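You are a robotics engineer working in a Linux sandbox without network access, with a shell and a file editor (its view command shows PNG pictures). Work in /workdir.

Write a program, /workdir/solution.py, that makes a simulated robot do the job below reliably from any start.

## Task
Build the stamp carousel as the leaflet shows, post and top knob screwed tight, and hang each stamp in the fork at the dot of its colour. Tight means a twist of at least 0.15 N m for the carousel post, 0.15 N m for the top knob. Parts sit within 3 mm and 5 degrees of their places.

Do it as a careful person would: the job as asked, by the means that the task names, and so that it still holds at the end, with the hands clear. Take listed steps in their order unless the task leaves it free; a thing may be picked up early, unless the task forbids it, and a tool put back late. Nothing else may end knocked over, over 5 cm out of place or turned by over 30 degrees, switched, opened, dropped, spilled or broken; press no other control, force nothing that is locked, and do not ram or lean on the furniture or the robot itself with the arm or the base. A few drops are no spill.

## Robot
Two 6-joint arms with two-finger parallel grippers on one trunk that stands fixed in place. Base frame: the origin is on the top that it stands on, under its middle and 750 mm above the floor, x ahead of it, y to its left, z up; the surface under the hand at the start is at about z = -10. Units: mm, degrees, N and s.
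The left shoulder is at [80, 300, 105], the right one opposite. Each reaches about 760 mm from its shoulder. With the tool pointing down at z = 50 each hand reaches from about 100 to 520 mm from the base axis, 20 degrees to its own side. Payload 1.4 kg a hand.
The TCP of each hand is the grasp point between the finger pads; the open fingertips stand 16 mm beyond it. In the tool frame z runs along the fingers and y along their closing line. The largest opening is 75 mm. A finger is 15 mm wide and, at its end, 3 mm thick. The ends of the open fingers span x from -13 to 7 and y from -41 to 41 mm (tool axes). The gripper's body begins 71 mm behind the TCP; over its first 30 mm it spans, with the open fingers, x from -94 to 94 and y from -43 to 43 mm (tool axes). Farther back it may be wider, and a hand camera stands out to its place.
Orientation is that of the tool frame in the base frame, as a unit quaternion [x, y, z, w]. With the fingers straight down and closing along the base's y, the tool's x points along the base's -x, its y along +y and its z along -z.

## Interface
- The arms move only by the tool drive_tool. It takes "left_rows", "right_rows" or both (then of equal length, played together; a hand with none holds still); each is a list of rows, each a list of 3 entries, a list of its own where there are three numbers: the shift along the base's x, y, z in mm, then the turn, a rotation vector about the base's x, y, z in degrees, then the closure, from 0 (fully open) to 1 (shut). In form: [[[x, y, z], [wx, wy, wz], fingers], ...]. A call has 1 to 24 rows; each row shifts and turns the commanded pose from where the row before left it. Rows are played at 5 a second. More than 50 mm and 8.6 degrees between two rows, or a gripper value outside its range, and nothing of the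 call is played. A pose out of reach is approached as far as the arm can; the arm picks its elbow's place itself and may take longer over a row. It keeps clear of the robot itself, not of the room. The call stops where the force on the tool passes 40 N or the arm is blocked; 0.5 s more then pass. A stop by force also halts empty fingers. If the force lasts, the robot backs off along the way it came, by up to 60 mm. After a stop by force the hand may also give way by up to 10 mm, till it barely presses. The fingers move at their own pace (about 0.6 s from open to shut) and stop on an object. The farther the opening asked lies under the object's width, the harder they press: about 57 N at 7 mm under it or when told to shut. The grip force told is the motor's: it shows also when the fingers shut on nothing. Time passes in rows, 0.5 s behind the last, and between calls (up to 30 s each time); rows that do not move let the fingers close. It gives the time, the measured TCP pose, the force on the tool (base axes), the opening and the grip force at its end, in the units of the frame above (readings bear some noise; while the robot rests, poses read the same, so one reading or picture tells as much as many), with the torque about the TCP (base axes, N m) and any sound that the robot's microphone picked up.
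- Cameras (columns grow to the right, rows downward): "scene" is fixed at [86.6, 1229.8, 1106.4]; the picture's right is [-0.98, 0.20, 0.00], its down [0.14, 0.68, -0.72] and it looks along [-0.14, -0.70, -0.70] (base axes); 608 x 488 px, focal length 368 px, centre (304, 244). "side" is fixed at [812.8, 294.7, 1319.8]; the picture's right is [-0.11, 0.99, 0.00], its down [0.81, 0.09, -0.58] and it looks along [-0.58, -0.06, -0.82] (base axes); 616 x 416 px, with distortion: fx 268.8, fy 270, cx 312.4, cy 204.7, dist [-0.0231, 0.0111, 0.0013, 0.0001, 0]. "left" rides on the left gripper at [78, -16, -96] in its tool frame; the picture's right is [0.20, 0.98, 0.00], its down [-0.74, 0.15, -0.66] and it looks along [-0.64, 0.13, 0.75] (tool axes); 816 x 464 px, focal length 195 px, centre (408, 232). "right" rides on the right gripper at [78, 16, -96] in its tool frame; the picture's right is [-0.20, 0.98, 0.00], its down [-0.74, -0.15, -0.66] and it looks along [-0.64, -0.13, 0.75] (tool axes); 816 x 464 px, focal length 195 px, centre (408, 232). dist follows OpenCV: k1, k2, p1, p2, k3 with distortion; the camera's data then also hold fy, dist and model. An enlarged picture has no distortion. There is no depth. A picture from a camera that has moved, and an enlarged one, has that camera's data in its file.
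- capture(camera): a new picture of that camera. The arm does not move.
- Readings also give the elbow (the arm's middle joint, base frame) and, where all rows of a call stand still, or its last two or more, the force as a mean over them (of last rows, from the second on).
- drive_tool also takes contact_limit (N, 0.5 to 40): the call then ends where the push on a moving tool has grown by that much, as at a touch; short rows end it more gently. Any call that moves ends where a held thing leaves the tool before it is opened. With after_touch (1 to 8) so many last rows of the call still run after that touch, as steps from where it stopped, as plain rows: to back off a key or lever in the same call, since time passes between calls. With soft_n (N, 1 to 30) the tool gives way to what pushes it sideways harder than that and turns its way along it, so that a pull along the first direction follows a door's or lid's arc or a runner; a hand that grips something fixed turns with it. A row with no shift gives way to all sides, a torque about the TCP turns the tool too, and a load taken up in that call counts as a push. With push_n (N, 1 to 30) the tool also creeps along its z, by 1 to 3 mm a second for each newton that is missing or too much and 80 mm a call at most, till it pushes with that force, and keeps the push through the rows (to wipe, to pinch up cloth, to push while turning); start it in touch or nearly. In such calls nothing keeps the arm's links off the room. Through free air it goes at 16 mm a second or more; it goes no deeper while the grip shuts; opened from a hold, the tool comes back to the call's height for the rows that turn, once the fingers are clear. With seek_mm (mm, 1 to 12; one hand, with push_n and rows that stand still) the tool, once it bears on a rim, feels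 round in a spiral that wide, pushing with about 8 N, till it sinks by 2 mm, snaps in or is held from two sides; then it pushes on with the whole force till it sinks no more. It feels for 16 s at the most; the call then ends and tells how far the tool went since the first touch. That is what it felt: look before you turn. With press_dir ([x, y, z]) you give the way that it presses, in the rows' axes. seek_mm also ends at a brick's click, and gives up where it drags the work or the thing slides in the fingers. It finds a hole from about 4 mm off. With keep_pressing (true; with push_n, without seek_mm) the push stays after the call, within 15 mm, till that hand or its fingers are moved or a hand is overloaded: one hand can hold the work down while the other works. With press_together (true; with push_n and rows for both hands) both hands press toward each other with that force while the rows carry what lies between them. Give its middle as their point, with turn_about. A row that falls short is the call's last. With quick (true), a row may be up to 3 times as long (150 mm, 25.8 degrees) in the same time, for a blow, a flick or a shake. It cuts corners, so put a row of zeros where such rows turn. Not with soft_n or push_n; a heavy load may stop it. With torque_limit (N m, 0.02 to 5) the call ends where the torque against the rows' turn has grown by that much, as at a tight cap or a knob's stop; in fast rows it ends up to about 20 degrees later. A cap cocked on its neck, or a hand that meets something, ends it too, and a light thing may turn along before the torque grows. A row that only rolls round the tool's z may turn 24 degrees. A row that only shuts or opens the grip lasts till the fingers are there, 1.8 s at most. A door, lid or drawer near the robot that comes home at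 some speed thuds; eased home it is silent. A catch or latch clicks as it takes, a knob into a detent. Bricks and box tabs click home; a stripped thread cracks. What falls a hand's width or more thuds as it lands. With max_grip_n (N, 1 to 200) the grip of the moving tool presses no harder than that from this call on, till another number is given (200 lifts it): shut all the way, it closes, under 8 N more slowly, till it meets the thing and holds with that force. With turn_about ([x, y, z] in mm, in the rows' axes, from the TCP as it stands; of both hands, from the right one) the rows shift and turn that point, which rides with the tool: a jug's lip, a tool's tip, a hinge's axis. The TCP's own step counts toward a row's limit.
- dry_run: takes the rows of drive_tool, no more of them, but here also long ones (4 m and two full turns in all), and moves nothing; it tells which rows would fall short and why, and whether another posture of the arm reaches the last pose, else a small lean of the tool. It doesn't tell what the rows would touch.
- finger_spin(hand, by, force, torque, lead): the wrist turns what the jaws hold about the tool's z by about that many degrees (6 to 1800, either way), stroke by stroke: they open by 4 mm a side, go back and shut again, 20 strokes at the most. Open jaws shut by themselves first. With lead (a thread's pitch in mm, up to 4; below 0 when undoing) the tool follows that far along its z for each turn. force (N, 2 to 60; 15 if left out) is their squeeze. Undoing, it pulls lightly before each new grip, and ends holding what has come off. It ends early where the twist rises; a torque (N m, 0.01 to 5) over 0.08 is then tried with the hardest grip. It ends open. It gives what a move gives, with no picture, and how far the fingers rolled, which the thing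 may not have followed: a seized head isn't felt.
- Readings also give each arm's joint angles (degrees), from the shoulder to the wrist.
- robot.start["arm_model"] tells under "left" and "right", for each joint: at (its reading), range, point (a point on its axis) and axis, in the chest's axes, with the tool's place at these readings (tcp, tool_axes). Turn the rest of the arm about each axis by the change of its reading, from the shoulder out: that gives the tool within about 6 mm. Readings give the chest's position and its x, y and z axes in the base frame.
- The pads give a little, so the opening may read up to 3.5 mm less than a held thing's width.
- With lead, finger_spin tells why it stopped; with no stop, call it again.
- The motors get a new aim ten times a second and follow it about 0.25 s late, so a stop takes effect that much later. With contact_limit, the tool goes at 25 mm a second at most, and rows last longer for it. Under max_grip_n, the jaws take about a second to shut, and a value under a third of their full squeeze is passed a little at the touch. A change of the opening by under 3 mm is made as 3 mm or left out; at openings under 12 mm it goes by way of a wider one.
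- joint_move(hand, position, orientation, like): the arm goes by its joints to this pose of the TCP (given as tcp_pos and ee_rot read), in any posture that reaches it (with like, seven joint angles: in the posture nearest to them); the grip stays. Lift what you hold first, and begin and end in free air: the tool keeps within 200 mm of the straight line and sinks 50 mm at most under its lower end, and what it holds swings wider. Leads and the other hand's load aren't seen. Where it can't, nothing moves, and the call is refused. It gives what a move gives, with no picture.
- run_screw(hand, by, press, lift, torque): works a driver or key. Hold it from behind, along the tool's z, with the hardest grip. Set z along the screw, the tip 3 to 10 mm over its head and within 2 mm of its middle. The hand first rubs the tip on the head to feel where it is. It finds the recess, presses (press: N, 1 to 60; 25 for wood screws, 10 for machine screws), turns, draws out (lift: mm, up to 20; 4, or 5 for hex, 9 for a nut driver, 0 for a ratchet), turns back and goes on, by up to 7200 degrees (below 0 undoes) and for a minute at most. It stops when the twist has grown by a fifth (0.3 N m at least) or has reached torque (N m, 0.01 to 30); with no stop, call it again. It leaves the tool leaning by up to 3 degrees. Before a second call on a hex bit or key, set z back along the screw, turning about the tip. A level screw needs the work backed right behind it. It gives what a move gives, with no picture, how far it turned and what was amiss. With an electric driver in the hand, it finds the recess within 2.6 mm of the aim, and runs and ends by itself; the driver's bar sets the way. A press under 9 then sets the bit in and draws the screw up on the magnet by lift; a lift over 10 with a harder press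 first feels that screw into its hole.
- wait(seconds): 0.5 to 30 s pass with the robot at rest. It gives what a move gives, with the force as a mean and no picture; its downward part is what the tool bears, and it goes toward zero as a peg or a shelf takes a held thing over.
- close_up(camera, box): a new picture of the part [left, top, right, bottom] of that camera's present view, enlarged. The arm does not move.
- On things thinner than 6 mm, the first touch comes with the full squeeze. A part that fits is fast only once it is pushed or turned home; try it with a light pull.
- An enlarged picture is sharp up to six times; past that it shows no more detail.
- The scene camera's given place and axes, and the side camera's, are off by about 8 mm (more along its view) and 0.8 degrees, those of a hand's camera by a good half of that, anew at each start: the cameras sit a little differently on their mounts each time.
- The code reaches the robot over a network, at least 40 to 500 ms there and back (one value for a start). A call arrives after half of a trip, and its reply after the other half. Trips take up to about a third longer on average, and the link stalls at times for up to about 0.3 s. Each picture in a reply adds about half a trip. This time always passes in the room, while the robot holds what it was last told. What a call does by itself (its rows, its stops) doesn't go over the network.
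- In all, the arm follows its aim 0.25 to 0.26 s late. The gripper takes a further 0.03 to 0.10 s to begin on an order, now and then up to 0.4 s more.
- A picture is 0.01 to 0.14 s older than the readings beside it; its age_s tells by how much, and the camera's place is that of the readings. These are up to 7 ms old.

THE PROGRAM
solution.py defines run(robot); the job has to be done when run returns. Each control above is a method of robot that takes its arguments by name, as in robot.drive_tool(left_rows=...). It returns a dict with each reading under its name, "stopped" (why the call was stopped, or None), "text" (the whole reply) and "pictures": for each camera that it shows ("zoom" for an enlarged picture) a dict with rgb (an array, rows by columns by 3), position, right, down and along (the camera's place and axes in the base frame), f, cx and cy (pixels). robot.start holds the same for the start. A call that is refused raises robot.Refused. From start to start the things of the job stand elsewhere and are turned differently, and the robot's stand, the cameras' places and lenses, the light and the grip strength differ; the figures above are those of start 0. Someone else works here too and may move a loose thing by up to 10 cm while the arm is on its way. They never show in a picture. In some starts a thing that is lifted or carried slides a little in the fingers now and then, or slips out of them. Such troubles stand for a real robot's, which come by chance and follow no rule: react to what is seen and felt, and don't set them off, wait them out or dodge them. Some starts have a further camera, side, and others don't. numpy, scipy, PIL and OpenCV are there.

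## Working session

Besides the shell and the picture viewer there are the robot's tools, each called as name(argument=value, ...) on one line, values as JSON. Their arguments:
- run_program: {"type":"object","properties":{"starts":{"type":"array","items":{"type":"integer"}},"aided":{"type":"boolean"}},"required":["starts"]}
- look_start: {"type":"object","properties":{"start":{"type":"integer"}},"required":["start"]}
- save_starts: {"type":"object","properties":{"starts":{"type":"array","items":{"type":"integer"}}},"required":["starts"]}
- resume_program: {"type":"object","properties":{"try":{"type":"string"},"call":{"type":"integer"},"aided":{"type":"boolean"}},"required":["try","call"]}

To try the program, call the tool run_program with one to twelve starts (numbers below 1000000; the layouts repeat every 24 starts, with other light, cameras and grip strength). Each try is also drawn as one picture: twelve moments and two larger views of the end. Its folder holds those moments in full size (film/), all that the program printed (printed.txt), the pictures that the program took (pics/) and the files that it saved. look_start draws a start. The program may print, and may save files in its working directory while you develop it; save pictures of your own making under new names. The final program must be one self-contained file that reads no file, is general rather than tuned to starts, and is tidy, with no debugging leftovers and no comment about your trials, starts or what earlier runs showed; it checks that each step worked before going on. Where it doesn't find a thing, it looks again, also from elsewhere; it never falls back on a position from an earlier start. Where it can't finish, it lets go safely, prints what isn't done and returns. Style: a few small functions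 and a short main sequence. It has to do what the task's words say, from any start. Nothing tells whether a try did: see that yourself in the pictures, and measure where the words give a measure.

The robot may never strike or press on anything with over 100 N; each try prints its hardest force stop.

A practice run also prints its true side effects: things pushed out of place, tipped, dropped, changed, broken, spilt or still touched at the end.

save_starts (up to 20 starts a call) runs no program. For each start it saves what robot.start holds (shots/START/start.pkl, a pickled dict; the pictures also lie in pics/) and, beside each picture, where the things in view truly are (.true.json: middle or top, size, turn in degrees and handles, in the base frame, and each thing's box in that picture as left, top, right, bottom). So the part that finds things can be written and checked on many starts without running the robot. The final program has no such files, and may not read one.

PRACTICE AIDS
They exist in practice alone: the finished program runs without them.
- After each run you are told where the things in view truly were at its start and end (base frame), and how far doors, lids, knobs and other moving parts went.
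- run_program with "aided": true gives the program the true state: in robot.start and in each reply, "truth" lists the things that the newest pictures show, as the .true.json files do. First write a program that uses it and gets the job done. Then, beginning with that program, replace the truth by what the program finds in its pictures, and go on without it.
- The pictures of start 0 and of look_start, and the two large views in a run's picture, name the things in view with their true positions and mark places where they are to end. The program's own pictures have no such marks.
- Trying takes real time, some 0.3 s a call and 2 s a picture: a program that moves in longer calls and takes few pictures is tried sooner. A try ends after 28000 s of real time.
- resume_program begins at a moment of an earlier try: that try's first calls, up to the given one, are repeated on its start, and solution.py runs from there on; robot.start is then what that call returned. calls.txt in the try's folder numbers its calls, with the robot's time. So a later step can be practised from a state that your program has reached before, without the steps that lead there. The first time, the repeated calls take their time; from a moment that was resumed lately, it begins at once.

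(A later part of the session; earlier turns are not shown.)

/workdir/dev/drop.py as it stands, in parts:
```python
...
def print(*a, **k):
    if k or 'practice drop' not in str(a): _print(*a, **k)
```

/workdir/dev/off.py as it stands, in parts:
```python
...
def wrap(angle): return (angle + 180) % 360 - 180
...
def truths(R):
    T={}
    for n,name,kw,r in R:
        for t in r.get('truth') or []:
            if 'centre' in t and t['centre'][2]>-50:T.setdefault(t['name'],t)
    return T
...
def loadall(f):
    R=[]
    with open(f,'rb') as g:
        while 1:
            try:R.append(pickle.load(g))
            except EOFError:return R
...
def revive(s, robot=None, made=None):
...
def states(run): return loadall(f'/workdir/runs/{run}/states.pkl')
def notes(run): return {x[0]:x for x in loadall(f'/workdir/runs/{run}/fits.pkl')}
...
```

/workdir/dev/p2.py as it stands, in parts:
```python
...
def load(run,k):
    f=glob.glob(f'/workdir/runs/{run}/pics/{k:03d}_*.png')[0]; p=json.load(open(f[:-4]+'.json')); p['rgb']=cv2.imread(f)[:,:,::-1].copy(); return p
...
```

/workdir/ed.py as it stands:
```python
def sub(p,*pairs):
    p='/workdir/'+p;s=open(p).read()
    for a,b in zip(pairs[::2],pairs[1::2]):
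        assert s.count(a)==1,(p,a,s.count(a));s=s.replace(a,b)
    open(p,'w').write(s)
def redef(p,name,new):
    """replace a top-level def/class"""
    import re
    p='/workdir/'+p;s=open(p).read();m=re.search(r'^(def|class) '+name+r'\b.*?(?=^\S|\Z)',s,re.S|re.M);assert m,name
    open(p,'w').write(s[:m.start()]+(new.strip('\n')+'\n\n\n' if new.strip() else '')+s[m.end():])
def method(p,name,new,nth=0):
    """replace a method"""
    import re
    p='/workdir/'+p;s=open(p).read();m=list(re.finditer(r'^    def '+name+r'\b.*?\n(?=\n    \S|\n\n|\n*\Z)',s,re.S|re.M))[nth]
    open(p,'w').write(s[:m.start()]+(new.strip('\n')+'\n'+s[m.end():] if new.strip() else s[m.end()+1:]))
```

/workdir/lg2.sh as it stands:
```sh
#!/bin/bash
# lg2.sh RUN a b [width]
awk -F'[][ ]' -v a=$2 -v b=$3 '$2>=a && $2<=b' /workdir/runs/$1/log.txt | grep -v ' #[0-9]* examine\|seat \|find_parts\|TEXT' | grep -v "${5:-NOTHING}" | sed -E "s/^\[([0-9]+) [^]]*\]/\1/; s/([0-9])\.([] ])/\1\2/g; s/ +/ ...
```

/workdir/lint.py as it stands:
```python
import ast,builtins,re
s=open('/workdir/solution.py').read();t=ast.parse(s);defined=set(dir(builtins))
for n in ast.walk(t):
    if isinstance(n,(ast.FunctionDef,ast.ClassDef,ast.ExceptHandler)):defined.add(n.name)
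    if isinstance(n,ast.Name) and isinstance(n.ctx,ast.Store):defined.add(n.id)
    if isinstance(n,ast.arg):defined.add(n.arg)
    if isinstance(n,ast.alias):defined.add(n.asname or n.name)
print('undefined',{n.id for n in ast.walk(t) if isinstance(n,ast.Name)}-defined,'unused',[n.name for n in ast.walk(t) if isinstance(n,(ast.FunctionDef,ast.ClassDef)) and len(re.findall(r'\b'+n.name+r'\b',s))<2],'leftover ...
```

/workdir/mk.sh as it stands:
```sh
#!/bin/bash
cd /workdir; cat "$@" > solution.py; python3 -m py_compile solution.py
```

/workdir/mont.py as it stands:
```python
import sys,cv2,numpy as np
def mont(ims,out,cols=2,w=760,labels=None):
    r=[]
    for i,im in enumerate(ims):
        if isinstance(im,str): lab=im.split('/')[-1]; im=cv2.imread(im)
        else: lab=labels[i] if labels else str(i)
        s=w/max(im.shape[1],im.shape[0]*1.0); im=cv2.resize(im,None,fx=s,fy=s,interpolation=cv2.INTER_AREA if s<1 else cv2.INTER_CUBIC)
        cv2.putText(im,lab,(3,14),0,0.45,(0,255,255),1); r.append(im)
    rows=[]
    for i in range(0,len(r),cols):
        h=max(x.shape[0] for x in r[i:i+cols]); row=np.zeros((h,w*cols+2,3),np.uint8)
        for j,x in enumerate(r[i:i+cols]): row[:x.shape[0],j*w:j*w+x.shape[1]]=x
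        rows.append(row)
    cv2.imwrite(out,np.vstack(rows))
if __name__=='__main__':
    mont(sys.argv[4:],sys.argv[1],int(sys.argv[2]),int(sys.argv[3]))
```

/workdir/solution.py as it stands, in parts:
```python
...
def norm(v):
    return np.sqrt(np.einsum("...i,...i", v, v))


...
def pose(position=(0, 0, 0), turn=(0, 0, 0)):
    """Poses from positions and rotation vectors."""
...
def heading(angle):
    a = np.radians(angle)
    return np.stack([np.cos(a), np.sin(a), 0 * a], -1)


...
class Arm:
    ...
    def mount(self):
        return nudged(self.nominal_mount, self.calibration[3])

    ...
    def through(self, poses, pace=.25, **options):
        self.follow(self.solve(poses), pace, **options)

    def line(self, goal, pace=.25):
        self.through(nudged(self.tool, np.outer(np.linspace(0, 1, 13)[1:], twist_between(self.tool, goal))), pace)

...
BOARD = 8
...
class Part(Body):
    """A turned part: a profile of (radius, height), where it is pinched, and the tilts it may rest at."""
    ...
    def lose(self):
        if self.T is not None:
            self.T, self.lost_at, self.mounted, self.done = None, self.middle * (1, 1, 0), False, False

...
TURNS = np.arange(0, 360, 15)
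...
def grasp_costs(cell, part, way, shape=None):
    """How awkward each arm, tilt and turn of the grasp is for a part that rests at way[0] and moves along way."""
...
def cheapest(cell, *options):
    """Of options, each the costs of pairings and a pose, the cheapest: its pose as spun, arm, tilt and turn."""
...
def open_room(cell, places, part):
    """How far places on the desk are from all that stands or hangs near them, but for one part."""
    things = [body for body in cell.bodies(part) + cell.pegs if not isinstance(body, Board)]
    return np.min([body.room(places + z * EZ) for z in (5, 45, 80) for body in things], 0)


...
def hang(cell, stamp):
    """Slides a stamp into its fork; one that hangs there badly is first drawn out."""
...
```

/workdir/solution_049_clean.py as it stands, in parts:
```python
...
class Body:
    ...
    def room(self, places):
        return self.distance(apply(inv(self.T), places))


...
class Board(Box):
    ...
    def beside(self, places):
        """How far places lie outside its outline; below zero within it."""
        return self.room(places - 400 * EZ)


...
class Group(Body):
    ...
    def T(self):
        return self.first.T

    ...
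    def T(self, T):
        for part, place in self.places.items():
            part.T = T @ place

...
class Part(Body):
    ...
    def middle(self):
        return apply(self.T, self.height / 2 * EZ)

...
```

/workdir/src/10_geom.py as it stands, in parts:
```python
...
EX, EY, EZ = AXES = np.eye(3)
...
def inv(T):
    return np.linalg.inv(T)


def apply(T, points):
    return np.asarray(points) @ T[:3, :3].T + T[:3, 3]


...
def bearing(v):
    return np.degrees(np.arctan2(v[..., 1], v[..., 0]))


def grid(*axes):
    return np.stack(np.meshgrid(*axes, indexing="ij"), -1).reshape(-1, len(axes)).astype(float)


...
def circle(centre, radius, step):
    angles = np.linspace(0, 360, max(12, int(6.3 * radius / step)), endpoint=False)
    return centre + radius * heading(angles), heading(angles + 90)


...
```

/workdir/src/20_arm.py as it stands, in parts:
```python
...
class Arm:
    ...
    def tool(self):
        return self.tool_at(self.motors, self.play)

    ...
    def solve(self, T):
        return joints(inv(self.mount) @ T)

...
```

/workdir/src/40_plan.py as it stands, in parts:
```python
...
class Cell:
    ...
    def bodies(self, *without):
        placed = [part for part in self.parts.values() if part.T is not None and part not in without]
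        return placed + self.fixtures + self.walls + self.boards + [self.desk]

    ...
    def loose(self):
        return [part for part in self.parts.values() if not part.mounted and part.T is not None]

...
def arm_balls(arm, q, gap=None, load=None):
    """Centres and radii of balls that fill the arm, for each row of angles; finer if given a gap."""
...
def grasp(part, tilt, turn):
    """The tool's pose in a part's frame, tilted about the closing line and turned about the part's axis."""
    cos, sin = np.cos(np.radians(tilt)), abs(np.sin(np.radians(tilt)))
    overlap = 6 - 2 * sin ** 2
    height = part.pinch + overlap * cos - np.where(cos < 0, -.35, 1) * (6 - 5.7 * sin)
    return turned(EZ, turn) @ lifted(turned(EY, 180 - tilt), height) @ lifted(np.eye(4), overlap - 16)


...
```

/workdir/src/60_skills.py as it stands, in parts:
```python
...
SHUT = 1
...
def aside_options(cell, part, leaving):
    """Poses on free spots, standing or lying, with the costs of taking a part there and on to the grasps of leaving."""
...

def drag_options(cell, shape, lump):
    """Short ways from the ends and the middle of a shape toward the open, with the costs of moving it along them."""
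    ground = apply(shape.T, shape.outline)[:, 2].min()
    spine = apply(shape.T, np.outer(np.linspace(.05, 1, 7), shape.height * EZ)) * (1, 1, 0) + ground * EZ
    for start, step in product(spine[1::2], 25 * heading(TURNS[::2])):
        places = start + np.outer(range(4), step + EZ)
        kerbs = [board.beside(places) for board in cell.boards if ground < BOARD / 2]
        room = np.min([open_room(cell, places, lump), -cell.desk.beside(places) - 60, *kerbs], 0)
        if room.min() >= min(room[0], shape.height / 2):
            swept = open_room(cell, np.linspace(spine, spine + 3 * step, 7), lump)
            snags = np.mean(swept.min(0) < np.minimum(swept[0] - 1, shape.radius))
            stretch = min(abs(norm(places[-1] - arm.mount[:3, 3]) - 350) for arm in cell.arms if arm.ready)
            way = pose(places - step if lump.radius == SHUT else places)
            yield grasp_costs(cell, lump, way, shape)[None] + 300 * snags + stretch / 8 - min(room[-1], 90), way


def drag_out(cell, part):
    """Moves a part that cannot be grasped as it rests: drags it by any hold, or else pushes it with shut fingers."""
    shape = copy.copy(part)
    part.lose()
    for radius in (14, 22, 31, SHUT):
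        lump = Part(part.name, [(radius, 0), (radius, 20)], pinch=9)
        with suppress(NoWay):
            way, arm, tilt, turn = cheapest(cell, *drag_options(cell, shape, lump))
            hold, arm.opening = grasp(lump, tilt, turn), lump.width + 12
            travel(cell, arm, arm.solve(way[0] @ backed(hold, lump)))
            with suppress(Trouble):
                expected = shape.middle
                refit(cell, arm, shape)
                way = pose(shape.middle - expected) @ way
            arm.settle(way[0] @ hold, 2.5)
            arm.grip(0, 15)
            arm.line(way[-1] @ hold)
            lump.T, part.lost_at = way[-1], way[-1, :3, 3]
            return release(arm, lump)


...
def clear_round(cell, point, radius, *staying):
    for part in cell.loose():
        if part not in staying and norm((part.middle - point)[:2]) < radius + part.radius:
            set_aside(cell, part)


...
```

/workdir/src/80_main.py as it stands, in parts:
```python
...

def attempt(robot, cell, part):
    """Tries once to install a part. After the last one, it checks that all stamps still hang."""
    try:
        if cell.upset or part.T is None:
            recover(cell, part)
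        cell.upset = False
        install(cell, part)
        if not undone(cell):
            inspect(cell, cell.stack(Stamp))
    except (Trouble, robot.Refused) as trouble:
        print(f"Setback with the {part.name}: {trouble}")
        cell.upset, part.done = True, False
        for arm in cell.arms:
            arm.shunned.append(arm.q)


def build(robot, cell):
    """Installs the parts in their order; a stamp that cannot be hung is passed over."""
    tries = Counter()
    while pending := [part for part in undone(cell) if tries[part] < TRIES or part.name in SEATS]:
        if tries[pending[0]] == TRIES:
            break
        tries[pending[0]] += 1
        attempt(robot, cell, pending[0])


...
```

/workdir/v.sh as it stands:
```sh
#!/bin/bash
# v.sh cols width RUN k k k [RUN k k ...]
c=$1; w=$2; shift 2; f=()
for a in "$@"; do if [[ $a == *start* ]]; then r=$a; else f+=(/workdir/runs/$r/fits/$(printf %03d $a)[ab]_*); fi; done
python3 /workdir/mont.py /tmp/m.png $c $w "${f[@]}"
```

View /tmp/m.png

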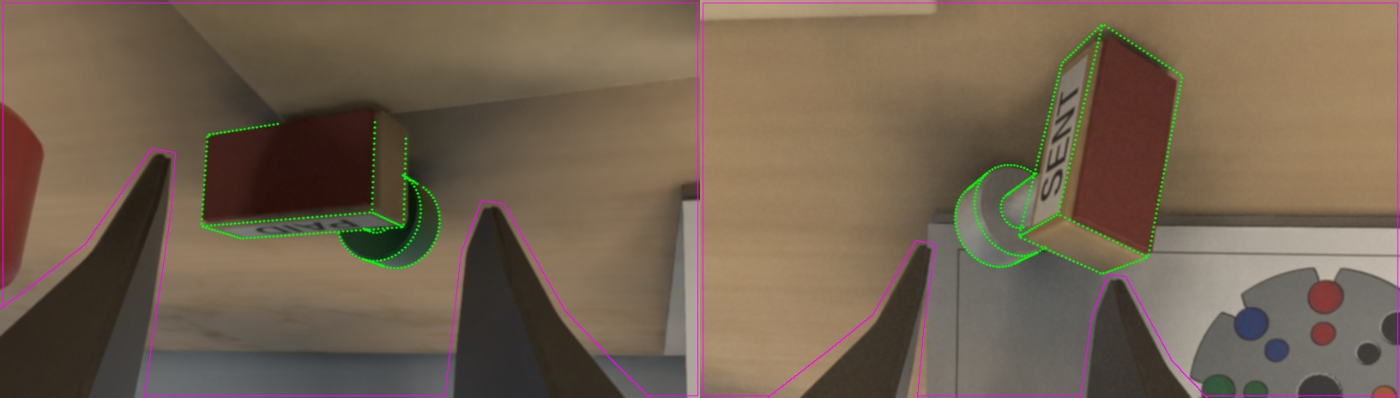

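```bash
cd /workdir && grep -n "blue" runs/050_start355/log.txt | grep -v " #" | cut -c1-190 | sed -n 1,22p; cat > dev/r1.py <<'E'
from off import *
S=[s for s in states('050_start355') if s[1][0]=='install' and s[1][1].startswith('blue')]
cell=revive(S[2][2]);p=cell.parts['blue stamp']
print(S[2][0],p.T[:3,3].round(),p.T[:3,2].round(2),'foot',cell.foot.T[:3,3].round(),[a.ready for a in cell.arms],[(q.name,q.middle.round()) for q in cell.loose()])
print([b.beside(p.middle).round() for b in cell.boards],cell.desk.beside(p.middle),cell.fixtures[-1].room(p.middle))
im=np.full((1000,900,3),255,np.uint8)
def uv(P):return np.c_[450-P[:,1]*1.2-250,900-P[:,0]*1.2].astype(int)
G=grid(np.arange(0,750,3),np.arange(-600,200,3),[5])
for b in cell.bodies()+cell.pegs:
    if b is cell.desk:continue
    for z in (0,40,75):
        for u in uv(G[b.room(G+z*EZ)<0]):cv2.circle(im,tuple(u),1,(200,200,200) if isinstance(b,Board) else tuple(map(int,(getattr(b,'rgb',None) or (120,120,160))[::-1])),-1)
for q in cell.parts.values():
    if q.T is not None:
        for u in uv(apply(q.T,q.outline)):cv2.circle(im,tuple(u),2,tuple(map(int,(q.rgb or (0,0,0))[::-1])),-1)
cv2.imwrite('/tmp/m.png',im)
E
cd dev; python3 r1.py
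```

```text
31:[66 83s cpu9] find_parts 18 ['post', 'collar', 'spacer', 'knob', 'red stamp', 'blue stamp', 'green stamp', 'yellow stamp', 'purple stamp', 'white stamp', 'orange stamp', 'black stamp']
40:[80 120s cpu22] examine blue stamp [ 263. -286.   56.] off 1.0 FOUND err [-3.  3.  0.] y-1 t0 lean 0 votes [-0.94, -0.78]
457:[1045 2673s cpu153] BEGIN install blue stamp
464:[1054 2698s cpu154] DROP blue stamp 1 [ 264. -283.   65.]
466:[1056 2703s cpu154] BEGIN recover blue stamp
474:[1073 2724s cpu155] seat blue stamp False False score 0.16
477:[1076 2729s cpu155] seat blue stamp False False score 0.19
480:[1080 2738s cpu155] seat blue stamp False False score 0.21
481:[1130 2847s cpu156] find_parts 22 ['blue stamp']
482:[1134 2856s cpu165] examine blue stamp [ 291. -217.   20.] off 17.0 FOUND err [-3. -1.  3.] y-0 t100 lean 99 votes [-1.5, -1.63]
486:[1134 2856s cpu165] DONE recover blue stamp:[289.0, -235.0, 11.0] y-23.0 t100
487:[1134 2856s cpu165] BEGIN install blue stamp
493:[1134 2856s cpu168] BEGIN recover blue stamp
501:[1145 2878s cpu169] seat blue stamp False False score 0.20
504:[1148 2885s cpu169] seat blue stamp False False score 0.20
507:[1152 2894s cpu169] seat blue stamp False False score 0.19
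508:[1205 3014s cpu171] find_parts 22 ['blue stamp']
509:[1211 3038s cpu189] examine blue stamp [ 291. -217.   20.] off 17.0 FOUND err [-2. -1.  2.] y-1 t100 lean 99 votes [-1.5, -1.46, -1.46, -1.81]
516:[1211 3038s cpu189] DONE recover blue stamp:[289.0, -235.0, 11.0] y-23.0 t100
517:[1211 3038s cpu189] BEGIN install blue stamp
523:[1211 3038s cpu193] BEGIN recover blue stamp
531:[1222 3061s cpu194] seat blue stamp False False score 0.14
1211 [ 275. -262.   21.] [ 0.39  0.91 -0.16] foot [ 252. -123.    1.] [True, True] [('red stamp', array([ 319., -398.,   31.])), ('blue stamp', array([ 287., -235.,   17.])), ('purple stamp', array([ 241., -356.,   41.])), ('white stamp', array([ 381., -243.,   37.])), ('orange stamp', array([ 204., -444.,   15.])), ('black stamp', array([ 321., -251.,   37.]))]
[np.float64(260.0), np.float64(8.0)] -348.3425260976889 146.75262967993854
```

View /tmp/m.png

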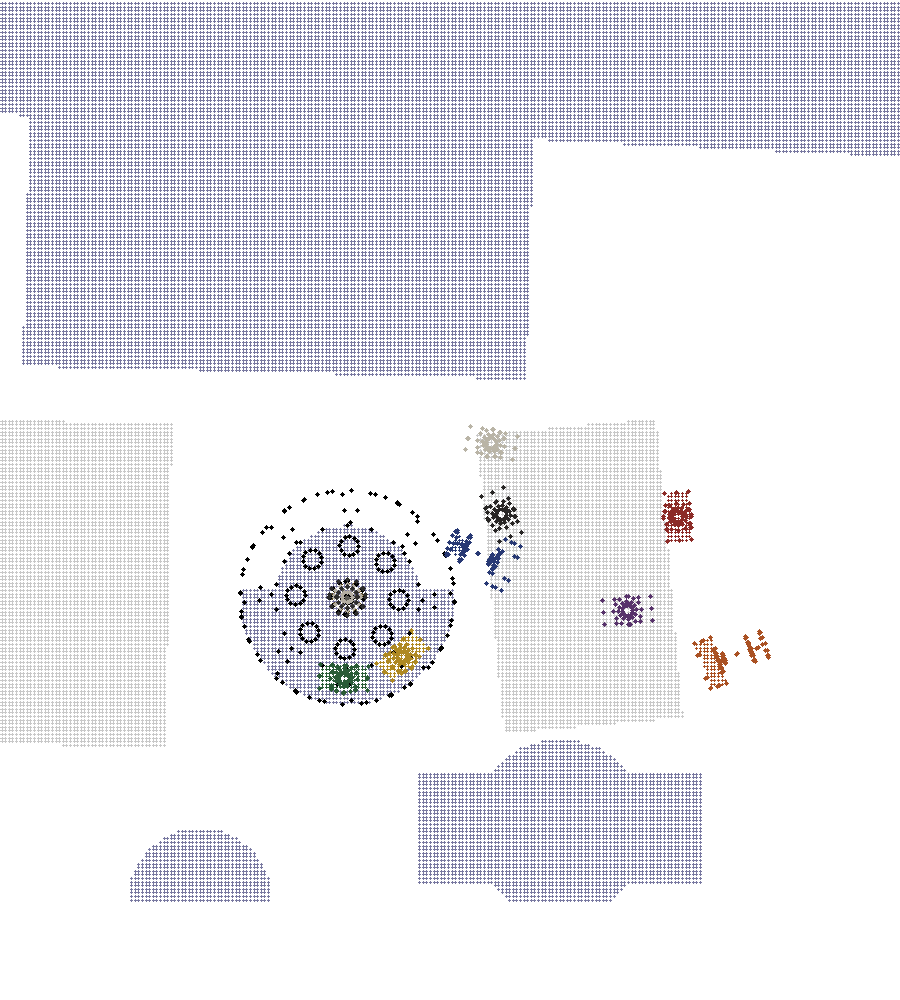

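```bash
cd /workdir && cat > dev/r2.py <<'E'
from off import *
for d in sorted(sum([glob.glob(f'/workdir/runs/{p}*/states.pkl') for p in sys.argv[1:]],[])):
    run=d.split('/')[-2]
    with open(d,'rb') as f:s=pickle.load(f)
    cell=revive(s[2]);G=s[3];R=[]
    with open(d.replace('states','rec'),'rb') as f:
        for _ in range(s[0]):R.append(pickle.load(f))
    T=truths(R);o=[run]
    for b,n in zip(cell.boards,[k for k in sorted(T) if 'board' in k or 'tray' in k]):
        t=T[n];c=apply(inv(b.T)@G,t['centre']);o.append(f"{n} {t.get('size')} off {c[:2].round()} yaw {wrap(2*(t['yaw']+bearing(G[:3,0])-bearing(b.T[:3,0])))/2:.0f}")
    print(*o)
E
cd dev; python3 r2.py 050 048 043
```

```text
043_start317 carousel parts board [230.0, 270.0, 19.0] off [ 2. -0.] yaw 1 stamp board [150.0, 250.0, 8.0] off [-0.  3.] yaw 1
043_start325 carousel parts board [230.0, 270.0, 19.0] off [ 1. -1.] yaw 0 stamp board [150.0, 250.0, 8.0] off [-1.  2.] yaw 0
043_start326 carousel parts board [230.0, 270.0, 19.0] off [ 1. -1.] yaw 0 stamp board [150.0, 250.0, 8.0] off [-0.  2.] yaw 1
043_start327 carousel parts board [230.0, 270.0, 19.0] off [0. 0.] yaw -0 stamp board [150.0, 250.0, 8.0] off [-2.  1.] yaw 0
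043_start328 carousel parts board [230.0, 270.0, 19.0] off [0. 1.] yaw 0 stamp board [150.0, 250.0, 8.0] off [-2.  2.] yaw 0
043_start329 carousel parts board [230.0, 270.0, 19.0] off [1. 0.] yaw 0 stamp board [150.0, 250.0, 8.0] off [-2.  0.] yaw 0
048_start332 carousel parts board [230.0, 270.0, 19.0] off [ 0. -0.] yaw 0 stamp board [150.0, 250.0, 8.0] off [-1.  1.] yaw 1
048_start334 carousel parts board [230.0, 270.0, 19.0] off [-1. -0.] yaw 1 stamp board [150.0, 250.0, 8.0] off [-2.  4.] yaw 1
048_start342 carousel parts board [230.0, 270.0, 19.0] off [2. 0.] yaw 0 stamp board [150.0, 250.0, 8.0] off [-3.  3.] yaw 1
048_start343 carousel parts board [230.0, 270.0, 19.0] off [0. 0.] yaw -0 stamp board [150.0, 250.0, 8.0] off [-1.  2.] yaw -0
048_start344 carousel parts board [230.0, 270.0, 19.0] off [ 1. -0.] yaw -0 stamp board [150.0, 250.0, 8.0] off [-2.  3.] yaw -0
048_start345 carousel parts board [230.0, 270.0, 19.0] off [ 1. -0.] yaw -0 stamp board [150.0, 250.0, 8.0] off [-1.  0.] yaw -0
048_start347 carousel parts board [230.0, 270.0, 19.0] off [0. 0.] yaw 0 stamp board [150.0, 250.0, 8.0] off [-1.  1.] yaw 1
048_start348 carousel parts board [230.0, 270.0, 19.0] off [ 1. -0.] yaw 0 stamp board [150.0, 250.0, 8.0] off [-1.  2.] yaw -0
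048_start349 carousel parts board [230.0, 270.0, 19.0] off [ 0. -1.] yaw 0 stamp board [150.0, 250.0, 8.0] off [-1.  3.] yaw 1
048_start350 carousel parts board [230.0, 270.0, 19.0] off [ 1. -1.] yaw 0 stamp board [150.0, 250.0, 8.0] off [-0.  2.] yaw 1
048_start351 carousel parts board [230.0, 270.0, 19.0] off [ 1. -0.] yaw -0 stamp board [150.0, 250.0, 8.0] off [-1.  1.] yaw 0
050_start353 carousel parts board [230.0, 270.0, 19.0] off [1. 0.] yaw 0 stamp board [150.0, 250.0, 8.0] off [-2.  0.] yaw 0
050_start354 carousel parts board [230.0, 270.0, 19.0] off [-0.  1.] yaw 0 stamp board [150.0, 250.0, 8.0] off [-2.  1.] yaw 0
050_start355 carousel parts board [230.0, 270.0, 19.0] off [3. 0.] yaw -0 stamp board [150.0, 250.0, 8.0] off [-1.  2.] yaw 1
050_start356 carousel parts board [230.0, 270.0, 19.0] off [1. 0.] yaw 0 stamp board [150.0, 250.0, 8.0] off [-1.  1.] yaw 1
050_start357 carousel parts board [230.0, 270.0, 19.0] off [1. 0.] yaw 0 stamp board [150.0, 250.0, 8.0] off [-1. -0.] yaw 1
050_start358 carousel parts board [230.0, 270.0, 19.0] off [ 0. -0.] yaw 0 stamp board [150.0, 250.0, 8.0] off [-2.  2.] yaw 1
050_start359 carousel parts board [230.0, 270.0, 19.0] off [ 2. -0.] yaw 0 stamp board [150.0, 250.0, 8.0] off [-2.  2.] yaw 1
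050_start360 carousel parts board [230.0, 270.0, 19.0] off [ 1. -1.] yaw -0 stamp board [150.0, 250.0, 8.0] off [-0.  0.] yaw -0
050_start361 carousel parts board [230.0, 270.0, 19.0] off [ 3. -0.] yaw 1 stamp board [150.0, 250.0, 8.0] off [0. 2.] yaw 0
050_start362 carousel parts board [230.0, 270.0, 19.0] off [3. 0.] yaw 1 stamp board [150.0, 250.0, 8.0] off [1. 2.] yaw 1
050_start363 carousel parts board [230.0, 270.0, 19.0] off [-0.  1.] yaw -0 stamp board [150.0, 250.0, 8.0] off [-1.  2.] yaw 0
050_start364 carousel parts board [230.0, 270.0, 19.0] off [ 1. -1.] yaw 0 stamp board [150.0, 250.0, 8.0] off [1. 1.] yaw 0
```

```bash
cd /workdir && python3 - <<'E'
from ed import *
redef('src/60_skills.py','drag_options','''
def drag_options(cell, shape, lump):
    """Short ways from the ends and the middle of a shape toward the open, with the costs of moving it along them.

    What is pinched is raised over the boards' edges; what is pushed has to keep off them."""
    ground, pushed = apply(shape.T, shape.outline)[:, 2].min(), lump.radius == SHUT
    spine = apply(shape.T, np.outer(np.linspace(.05, 1, 7), shape.height * EZ)) * (1, 1, 0) + ground * EZ
    for start, step in product(spine[1::2], 25 * heading(TURNS[::2])):
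        places = start + np.outer(range(4), step + EZ)
        kerbs = [board.beside(places) for board in cell.boards if pushed and ground < BOARD / 2]
        room = np.min([open_room(cell, places, lump), -cell.desk.beside(places) - 60, *kerbs], 0)
        if room.min() < min(room[0], shape.height / 2):
            continue
        swept = open_room(cell, np.linspace(spine, spine + 3 * step, 7), lump)
        snags = np.mean(swept.min(0) < np.minimum(swept[0] - 1, shape.radius))
        stretch = min(abs(norm(places[-1] - arm.mount[:3, 3]) - 350) for arm in cell.arms if arm.ready)
        rims = np.array([board.beside(spine + 3 * step) for board in cell.boards])
        if pushed:
            places -= step
        else:
            places = places[[0, 0, 1, 2, 3, 3]] + np.outer([0, 1, 1, 1, 1, 0], (BOARD + 3) * EZ)
            places[-1, 2] = 3 + BOARD * (rims.min() < shape.radius)
        awkward = 300 * snags + stretch / 8 - min(room[-1], 90) - min(abs(rims).min(), shape.radius)
        yield grasp_costs(cell, lump, pose(places), shape)[None] + awkward, pose(places)
''')
sub('src/60_skills.py','            arm.line(way[-1] @ hold)\n','            arm.through(way[1:] @ hold, .15)\n')
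sub('src/80_main.py','''def attempt(robot, cell, part):
    """Tries once to install a part. After the last one, it checks that all stamps still hang."""
''','''def attempt(robot, cell, part, make_room):
    """Tries once to install a part. After the last one, it checks that all stamps still hang."""
''','''        cell.upset = False
''','''        cell.upset = False
        if make_room and not part.mounted:
            clear_round(cell, part.middle, part.radius + 30, part, cell.wheel)
''','attempt(robot, cell, pending[0])','attempt(robot, cell, pending[0], make_room=tries[pending[0]] % 4 == 0)')
E
./mk.sh src/*.py; python3 lint.py; awk 'length>120' solution.py; cat > dev/r3.py <<'E'
from off import *
for run,name,n in (('050_start355','blue',1211),('050_start363','green',944),('050_start354','white',1304)):
    s=[s for s in states(run) if s[1][0]=='install' and s[0]==n][0]
    cell=revive(s[2]);p=cell.parts[name+' stamp'];shape=copy.copy(p);p.lose()
    for r in (14,22,31,1):
        t=time.time();lump=Part('x',[(r,0),(r,20)],pinch=9)
        try:
            way,arm,tilt,turn=cheapest(cell,*drag_options(cell,shape,lump));print(run,r,arm.name,tilt,way[:,:3,3].round().tolist(),round(time.time()-t,1))
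        except NoWay:print(run,r,'none')
    if name=='blue':
        p.T=shape.T;cell.parts['black stamp'].T=None;print('without black',min([c.min() for c,_ in aside_options(cell,p,None)],default=None))
E
cd dev; python3 r3.py
```

```text
undefined set() unused ['run'] leftovers []
050_start355 14 none
050_start355 22 none
050_start355 31 none
050_start355 1 none
without black None
050_start363 14 none
050_start363 22 left 40 [[318.0, -160.0, -1.0], [318.0, -160.0, 10.0], [293.0, -160.0, 11.0], [268.0, -160.0, 12.0], [243.0, -160.0, 13.0], [243.0, -160.0, 3.0]] 1.0
050_start363 31 left 40 [[333.0, -172.0, -1.0], [333.0, -172.0, 10.0], [308.0, -172.0, 11.0], [283.0, -172.0, 12.0], [258.0, -172.0, 13.0], [258.0, -172.0, 3.0]] 1.0
050_start363 1 none
050_start354 14 left 8 [[397.0, -19.0, 2.0], [397.0, -19.0, 13.0], [372.0, -19.0, 14.0], [347.0, -19.0, 15.0], [322.0, -19.0, 16.0], [322.0, -19.0, 11.0]] 1.3
050_start354 22 left 8 [[397.0, -19.0, 2.0], [397.0, -19.0, 13.0], [372.0, -19.0, 14.0], [347.0, -19.0, 15.0], [322.0, -19.0, 16.0], [322.0, -19.0, 11.0]] 1.4
050_start354 31 left 8 [[397.0, -19.0, 2.0], [397.0, -19.0, 13.0], [372.0, -19.0, 14.0], [347.0, -19.0, 15.0], [322.0, -19.0, 16.0], [322.0, -19.0, 11.0]] 1.4
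050_start354 1 left 24 [[427.0, -42.0, 2.0], [405.0, -55.0, 3.0], [383.0, -67.0, 4.0], [362.0, -80.0, 5.0]] 0.5
```

```bash
cd /workdir && ./lg2.sh 050_start363 1128 1150 200; echo; ./lg2.sh 050_start354 1752 1768 200; ./lg2.sh 050_start354 1828 1842 200; ./lg2.sh 050_start354 1965 1982 200
```

```text
1128 #222 refit green stamp 0.72 at [239.5 59.9 12.3] lean 87.5 moved [3.6 0.1 -5.7 -3.1 2.1 -1.4] err [-3 2 -5] y0 t88
1130 rock settle [249.4 -3.3 60.6] [-0.3 -1.3 -1.1 -0 0.2 0.1] [2 -5 2] 38.8
1133 rock settle [250 3.4 34.8] [-1.8 0 8.3 -0.2 0.2 -0.1] [2 -4 4] 38.8
1134 rock settle [250.3 3.7 34.4] [-1.5 0.3 7.9 -0.3 0 -0.2] [0 -1 4] 38.8
1135 rock settle [250.6 3.4 34.2] [-1.2 0.1 7.7 -0.5 -0.1 -0] [1 -4 6] 38.8
1136 rock settle [251.1 3.6 33.9] [-0.8 0.3 7.4 -0.6 -0.2 -0] [-2 4 5] 38.8
1137 rock settle [250 3.2 33.6] [-1.8 -0.1 7.1 -0.8 -0.2 -0] [-1 3 6] 38.8
1138 rock settle [250.9 3 34] [-0.9 -0.3 7.5 -0.7 0.1 -0.1] [-2 5 5] 38.8
1139 rock settle [251.3 2.8 33.7] [-0.5 -0.5 7.1 -0.9 -0.1 -0] [-0 0 8] 38.8
1140 rock settle [251.1 2.4 33.2] [-0.7 -0.9 6.7 -0.9 0.3 -0.1] [0 1 7] 38.8
1141 rock settle [251.4 2 33.3] [-0.4 -1.4 6.8 -0.8 0.4 -0.2] [-1 2 6] 38.8
1142 rock settle [251.3 1.4 33] [-0.6 -1.9 6.5 -1 0.5 -0.3] [-0 -0 8] 38.8
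1143 rock settle [252 1.7 32.8] [0.2 -1.7 6.3 -1.1 0.3 0] [-2 4 7] 38.8
1144 TROUBLE stopped in row 1 (left hand): the held thing left the tool; the commanded pose is now the measured one ['fetch,set_aside,pick,clasp,pinch,grip,drive']
1144 BEGIN recover green stamp

1758 examine purple stamp [274 -10 20] off 19.0 FOUND err [0 2 -2] y-3 t77 lean 74 votes [-1.41, -1.89, -1.89, -1.08, -1.09, -1.28]
1758 tried 1.13/78 1.01/88 0.99/73 0.91/97 0.90/94 0.89/109 0.89/84
1758 tried 1.11/74 1.07/74 1.03/85 0.92/97 0.89/84 0.83/84 0.82/102
1758 tried 1.23/74 1.17/74 0.95/88 0.89/82 0.88/85 0.84/102 0.84/100
1758 DONE recover purple stamp:[291.0, -1.0, 15.0] y134.0 t77
1758 BEGIN install purple stamp
1758 grasp set_aside left 32 120 cost 35
1761 #418 refit purple stamp 0.51 at [309.2 24.6 7.4] lean 74.2 moved [-0.2 -0.4 0.9 -2.7 -3.3 2] err [0 1 -1] y-1 t77
1762 rock settle [241.3 -25 49.6] [-0.2 -0.7 0.4 0.3 0.2 -0.1] [-0 -5 0] 39.5
1765 rock settle [257.9 -19.7 43] [-3.7 -3.3 12.9 -0.8 0.1 -1.2] [-2 1 6] 39.3
1766 rock settle [257.7 -19.5 42.8] [-3.8 -3.1 12.7 -0.6 0.2 -0.6] [-3 -2 8] 39.2
1767 rock settle [257.9 -19 42.2] [-3.6 -2.6 12.1 -0.8 0.3 -0.6] [-3 1 8] 39.2
1767 TROUBLE the hand is blocked ['hang,fetch,set_aside,pick,clasp,reach_for,settle']
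1767 BEGIN recover purple stamp
1831 examine purple stamp [274 -10 20] off 22.0 FOUND err [-2 0 1] y-2 t77 lean 75 votes [-1.45, -1.08]
1831 tried 1.16/75 1.11/80 1.09/84 0.95/87 0.95/84 0.93/96 0.91/85
1831 DONE recover purple stamp:[293.0, 1.0, 15.0] y134.0 t77
1831 BEGIN install purple stamp
1831 grasp set_aside left 40 150 cost 38
1834 #435 refit purple stamp 0.48 at [311.1 25.4 8.7] lean 75.3 moved [1.9 -0.1 -0.9 0.8 -0.1 0.4] err [-0 -0 -1] y-2 t77
1835 rock settle [233.5 -12.8 42.1] [-1.1 1.1 -1.5 0.4 0.1 -0.2] [-1 -1 -1] 39.5
1838 rock settle [261.2 -16.5 38] [0.5 -3.7 9.3 -1.2 -1.5 0.1] [-1 -0 3] 39.2
1839 rock settle [262.7 -17.6 37.5] [1.9 -4.8 8.8 -1.4 -1.5 0] [0 0 2] 39.2
1840 rock settle [262.4 -14.6 37.5] [1.6 -1.8 8.8 -1.4 -1.5 0.3] [-1 0 5] 39.1
1840 TROUBLE the hand is blocked ['hang,fetch,set_aside,pick,clasp,reach_for,settle']
1840 BEGIN recover purple stamp
1968 examine purple stamp [288 -10 20] off 19.0 FOUND err [-2 1 1] y-0 t77 lean 75 votes [-1.62, -1.1]
1968 tried 1.28/75 1.04/73 1.02/82 0.94/80 0.87/88 0.87/97 0.87/94
1968 DONE recover purple stamp:[303.0, 0.0, 15.0] y136.0 t77
1968 BEGIN install purple stamp
1968 grasp set_aside left 55 150 cost 44
1971 #469 refit purple stamp 0.51 at [322.9 24.2 8] lean 76.1 moved [4.8 -2.3 -2.1 0.4 -1.8 0.2] err [3 -2 -2] y-0 t77
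1972 rock settle [248.6 -8.6 44] [1.1 0.3 -0.6 -0 0.1 0.1] [1 -1 -2] 39.5
1975 rock settle [277 -16.9 37.9] [2 -2.7 10.3 -1 -1.6 0.5] [-0 -1 3] 39.3
1976 rock settle [277.3 -16.8 37.4] [2.3 -2.6 9.8 -1.2 -1.9 0.7] [0 2 3] 39.2
1977 rock settle [277.2 -16 37.2] [2.2 -1.8 9.6 -1.2 -1.9 0.7] [-1 -0 2] 39.1
1977 TROUBLE the hand is blocked ['hang,fetch,set_aside,pick,clasp,reach_for,settle']
1977 BEGIN recover purple stamp
```

```bash
cd /workdir && ./v.sh 2 700 050_start363 222 050_start354 418 435 469; ./lg2.sh 050_start363 1118 1128 200 | head; ./lg2.sh 050_start354 2030 2062 170 | grep -v tried | head -24
```

```text
1126 examine green stamp [252 8 20] off 21.0 FOUND err [-6 2 -1] y2 t88 lean 90 votes [-1.64, -1.41]
1126 tried 1.22/90 1.20/90 1.16/90 0.88/93 0.88/81 0.79/83 0.78/91
1126 DONE recover green stamp:[225.0, 34.0, 15.0] y-167.0 t88
1126 BEGIN install green stamp
1126 grasp set_aside left 80 105 cost 80
1128 #222 refit green stamp 0.72 at [239.5 59.9 12.3] lean 87.5 moved [3.6 0.1 -5.7 -3.1 2.1 -1.4] err [-3 2 -5] y0 t88
2041 examine purple stamp [292 -6 20] off 16.0 FOUND err [1 0 -0] y5 t77 lean 82 votes [-1.6, -1.12]
2041 DONE recover purple stamp:[307.0, 0.0, 15.0] y135.0 t77
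2041 BEGIN install purple stamp
2041 grasp set_aside left 40 105 cost 46
2044 #486 refit purple stamp 0.56 at [323.5 27.1 8.1] lean 76.6 moved [0.4 -1.1 -4.5 -5.1 2.2 -4.1] err [-0 1 -2] y0 t77
2046 rock settle [262.5 -26.5 54] [-0.4 0.1 0.5 0.1 0.1 -0.1] [1 3 -1] 39.5
2048 rock settle [278.8 -17.4 32.4] [-0.2 -0.4 2.5 0.1 -0.3 -0.1] [0 -4 0] 39.3
2049 rock settle [278.9 -17.3 32.4] [-0.1 -0.4 2.5 -0.1 -0.2 -0.1] [-0 -1 2] 39.3
2050 rock settle [279 -16.8 32.3] [-0.1 0.1 2.4 0 -0.1 -0.2] [-0 -0 2] 39.3
2053 #487 measure_load purple stamp 0.56 at [327.6 27.5 32.9] lean 77.8 moved [2.6 1.4 -2.7 0.7 -0.8 0.9] err [3 2 -4] y0 t77
2055 #488 measure_load purple stamp 0.56 at [208.3 173 28.1] lean 2.4 moved [-0.8 2.6 1.2 -2.5 0.1 1.5] err [-2 -0 -1] y2 t1
2057 rock settle [209.7 177.3 74.1] [-0.1 -0 -1.6 0 0.2 0.1] [-0 -1 -1] 20.9
2058 rock touch_down [209 177 68.1] [-0.8 -0.3 1.1 -0.1 0.2 0.1] [2 2 2] 20.9
2059 rock touch_down [209.8 175.8 68] [-0 -1.5 6.8 -0.8 -0.1 0.3] [-1 1 4] 20.9
2062 #489 refit purple stamp 0.54 at [211.3 168.7 -0.7] lean 1.4 moved [1.3 -1.3 -0.7 -1.4 0 1.3] err [-1 -2 -1] y1 t0
2062 #490 refit purple stamp 0.51 at [211.2 169.7 -0.4] lean 0.3 moved [-0.1 1 0.3 -0.3 0 -0.3] err [-1 -2 -0] y1 t0
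2062 grasp fetch left -12 255 cost 18
```

View /tmp/m.png

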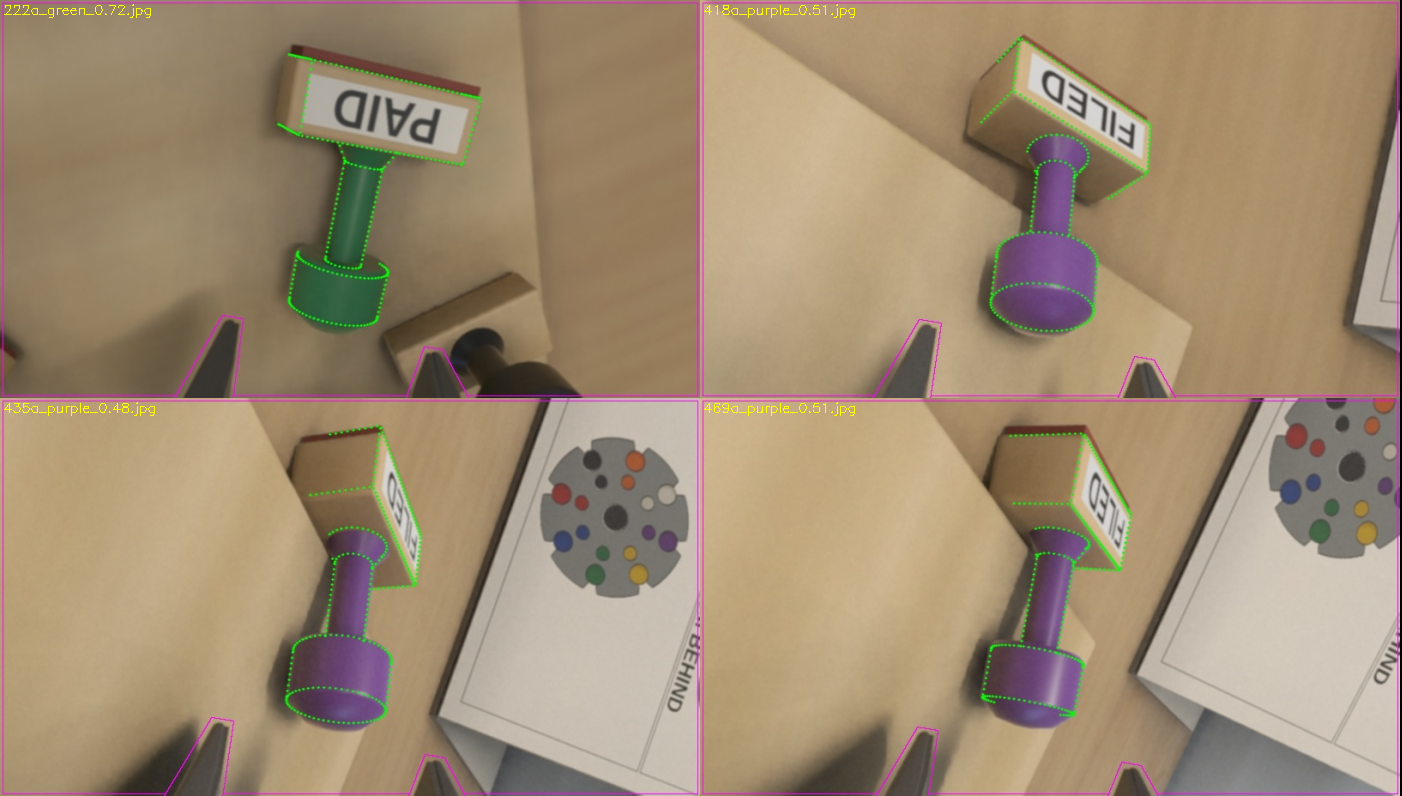

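```bash
cd /workdir/dev && cat > r4.py <<'E'
from off import *
for run,name,n,k,tilt,turn,m in (('050_start354','purple',1758,418,32,120,1767),('050_start354','purple',1831,435,40,150,1840),('050_start354','purple',1968,469,55,150,1977),('050_start363','green',1126,222,80,105,1136)):
    s=[s for s in states(run) if s[1][0]=='install' and s[0]==n][0]
    cell=revive(s[2]);p=cell.parts[name+' stamp'];arm=cell.arms[0];T0=p.T;T1=notes(run)[k][1][0][1]
    d=[x for x in loadall(f'/workdir/runs/{run}/drives.pkl') if x['n']==m][0]
    print(run,n,'sunk',[round(-b.room(apply(T,p.outline)).min(),1) for T in(T0,T1) for b in cell.boards[1:]+[cell.desk]],'head',apply(T0,52*EZ).round(),apply(T1,52*EZ).round())
    for w,tool in(('planned',T0@grasp(p,tilt,turn)),('goal',T1@grasp(p,tilt,turn)),('stopped',d['tool'])):
        c,r=arm_balls(arm,arm.solve(tool),39);o=[]
        for b in cell.bodies():
            e=b.room(c)-r
            if e.min()<8:o.append((getattr(b,'name',type(b).__name__),round(e.min(),1),apply(inv(tool),c[e.argmin()]).round().tolist()))
        print('  ',w,'y',tool[:3,1].round(2),'z',tool[:3,2].round(2),o)
E
python3 r4.py | sed 's/np.float64//g'
```

```text
050_start354 1758 sunk [(8.9), (2.7), (8.0), (1.7)] head [273.  -9.  21.] [273. -10.  22.]
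   planned y [ 0.7  -0.57  0.44] z [ 0.67  0.28 -0.69] [('Board', (-5.0), [-61.0, -32.0, -52.0]), ('Board', (-0.8), [-85.0, -39.0, -70.0])]
   goal y [ 0.69 -0.52  0.5 ] z [ 0.69  0.27 -0.66] [('purple stamp', (7.2), [4.0, -21.0, 14.0]), ('Board', (-6.9), [-61.0, -32.0, -52.0]), ('Board', (-3.1), [-85.0, -40.0, -70.0])]
   stopped y [ 0.69 -0.52  0.51] z [ 0.69  0.26 -0.67] [('purple stamp', (5.7), [1.0, -21.0, 15.0]), ('Board', (6.2), [-61.0, -32.0, -52.0])]
050_start354 1831 sunk [(5.9), (-0.5), (6.7), (0.4)] head [272.  -8.  23.] [274.  -9.  22.]
   planned y [ 0.49 -0.19  0.85] z [ 0.87  0.02 -0.5 ] [('Board', (-5.5), [-5.0, -21.0, 15.0]), ('Board', (2.8), [-5.0, -21.0, 15.0])]
   goal y [ 0.49 -0.2   0.85] z [ 0.87  0.04 -0.49] [('purple stamp', (8.0), [-1.0, 22.0, 9.0]), ('Board', (-7.0), [-5.0, -21.0, 14.0]), ('Board', (0.3), [-85.0, -39.0, -70.0])]
   stopped y [ 0.47 -0.18  0.86] z [ 0.88  0.03 -0.47] [('purple stamp', (-0.8), [4.0, -21.0, 15.0]), ('Board', (1.9), [-5.0, -21.0, 15.0])]
050_start354 1968 sunk [(5.0), (-1.1), (5.7), (1.3)] head [284. -10.  24.] [288. -12.  20.]
   planned y [ 0.52 -0.17  0.84] z [ 0.82 -0.17 -0.54] [('Board', (-4.0), [-5.0, -21.0, 14.0]), ('Board', (4.1), [-5.0, -21.0, 14.0])]
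   goal y [ 0.49 -0.18  0.85] z [ 0.84 -0.16 -0.52] [('purple stamp', (7.8), [4.0, 22.0, 9.0]), ('Board', (-7.8), [-5.0, -21.0, 15.0]), ('Board', (0.3), [-5.0, -21.0, 15.0])]
   stopped y [ 0.47 -0.15  0.87] z [ 0.86 -0.16 -0.49] [('purple stamp', (-1.5), [4.0, -22.0, 9.0]), ('Board', (1.9), [-5.0, -21.0, 14.0])]
050_start363 1126 sunk [(4.2), (-5.6), (10.3), (0.5)] head [249.   9.  18.] [252.   9.  15.]
   planned y [0.96 0.25 0.14] z [ 0.09  0.2  -0.97] [('red stamp', (7.0), [-85.0, -39.0, -70.0]), ('Board', (0.1), [-5.0, -21.0, 15.0])]
   goal y [0.97 0.23 0.09] z [ 0.06  0.15 -0.99] [('red stamp', (7.6), [-85.0, -39.0, -70.0]), ('green stamp', (6.0), [4.0, -22.0, 9.0]), ('Board', (-1.9), [-5.0, -21.0, 14.0])]
   stopped y [0.97 0.24 0.09] z [ 0.06  0.14 -0.99] [('green stamp', (6.2), [4.0, -21.0, 15.0]), ('Board', (5.6), [-5.0, -21.0, 15.0])]
```

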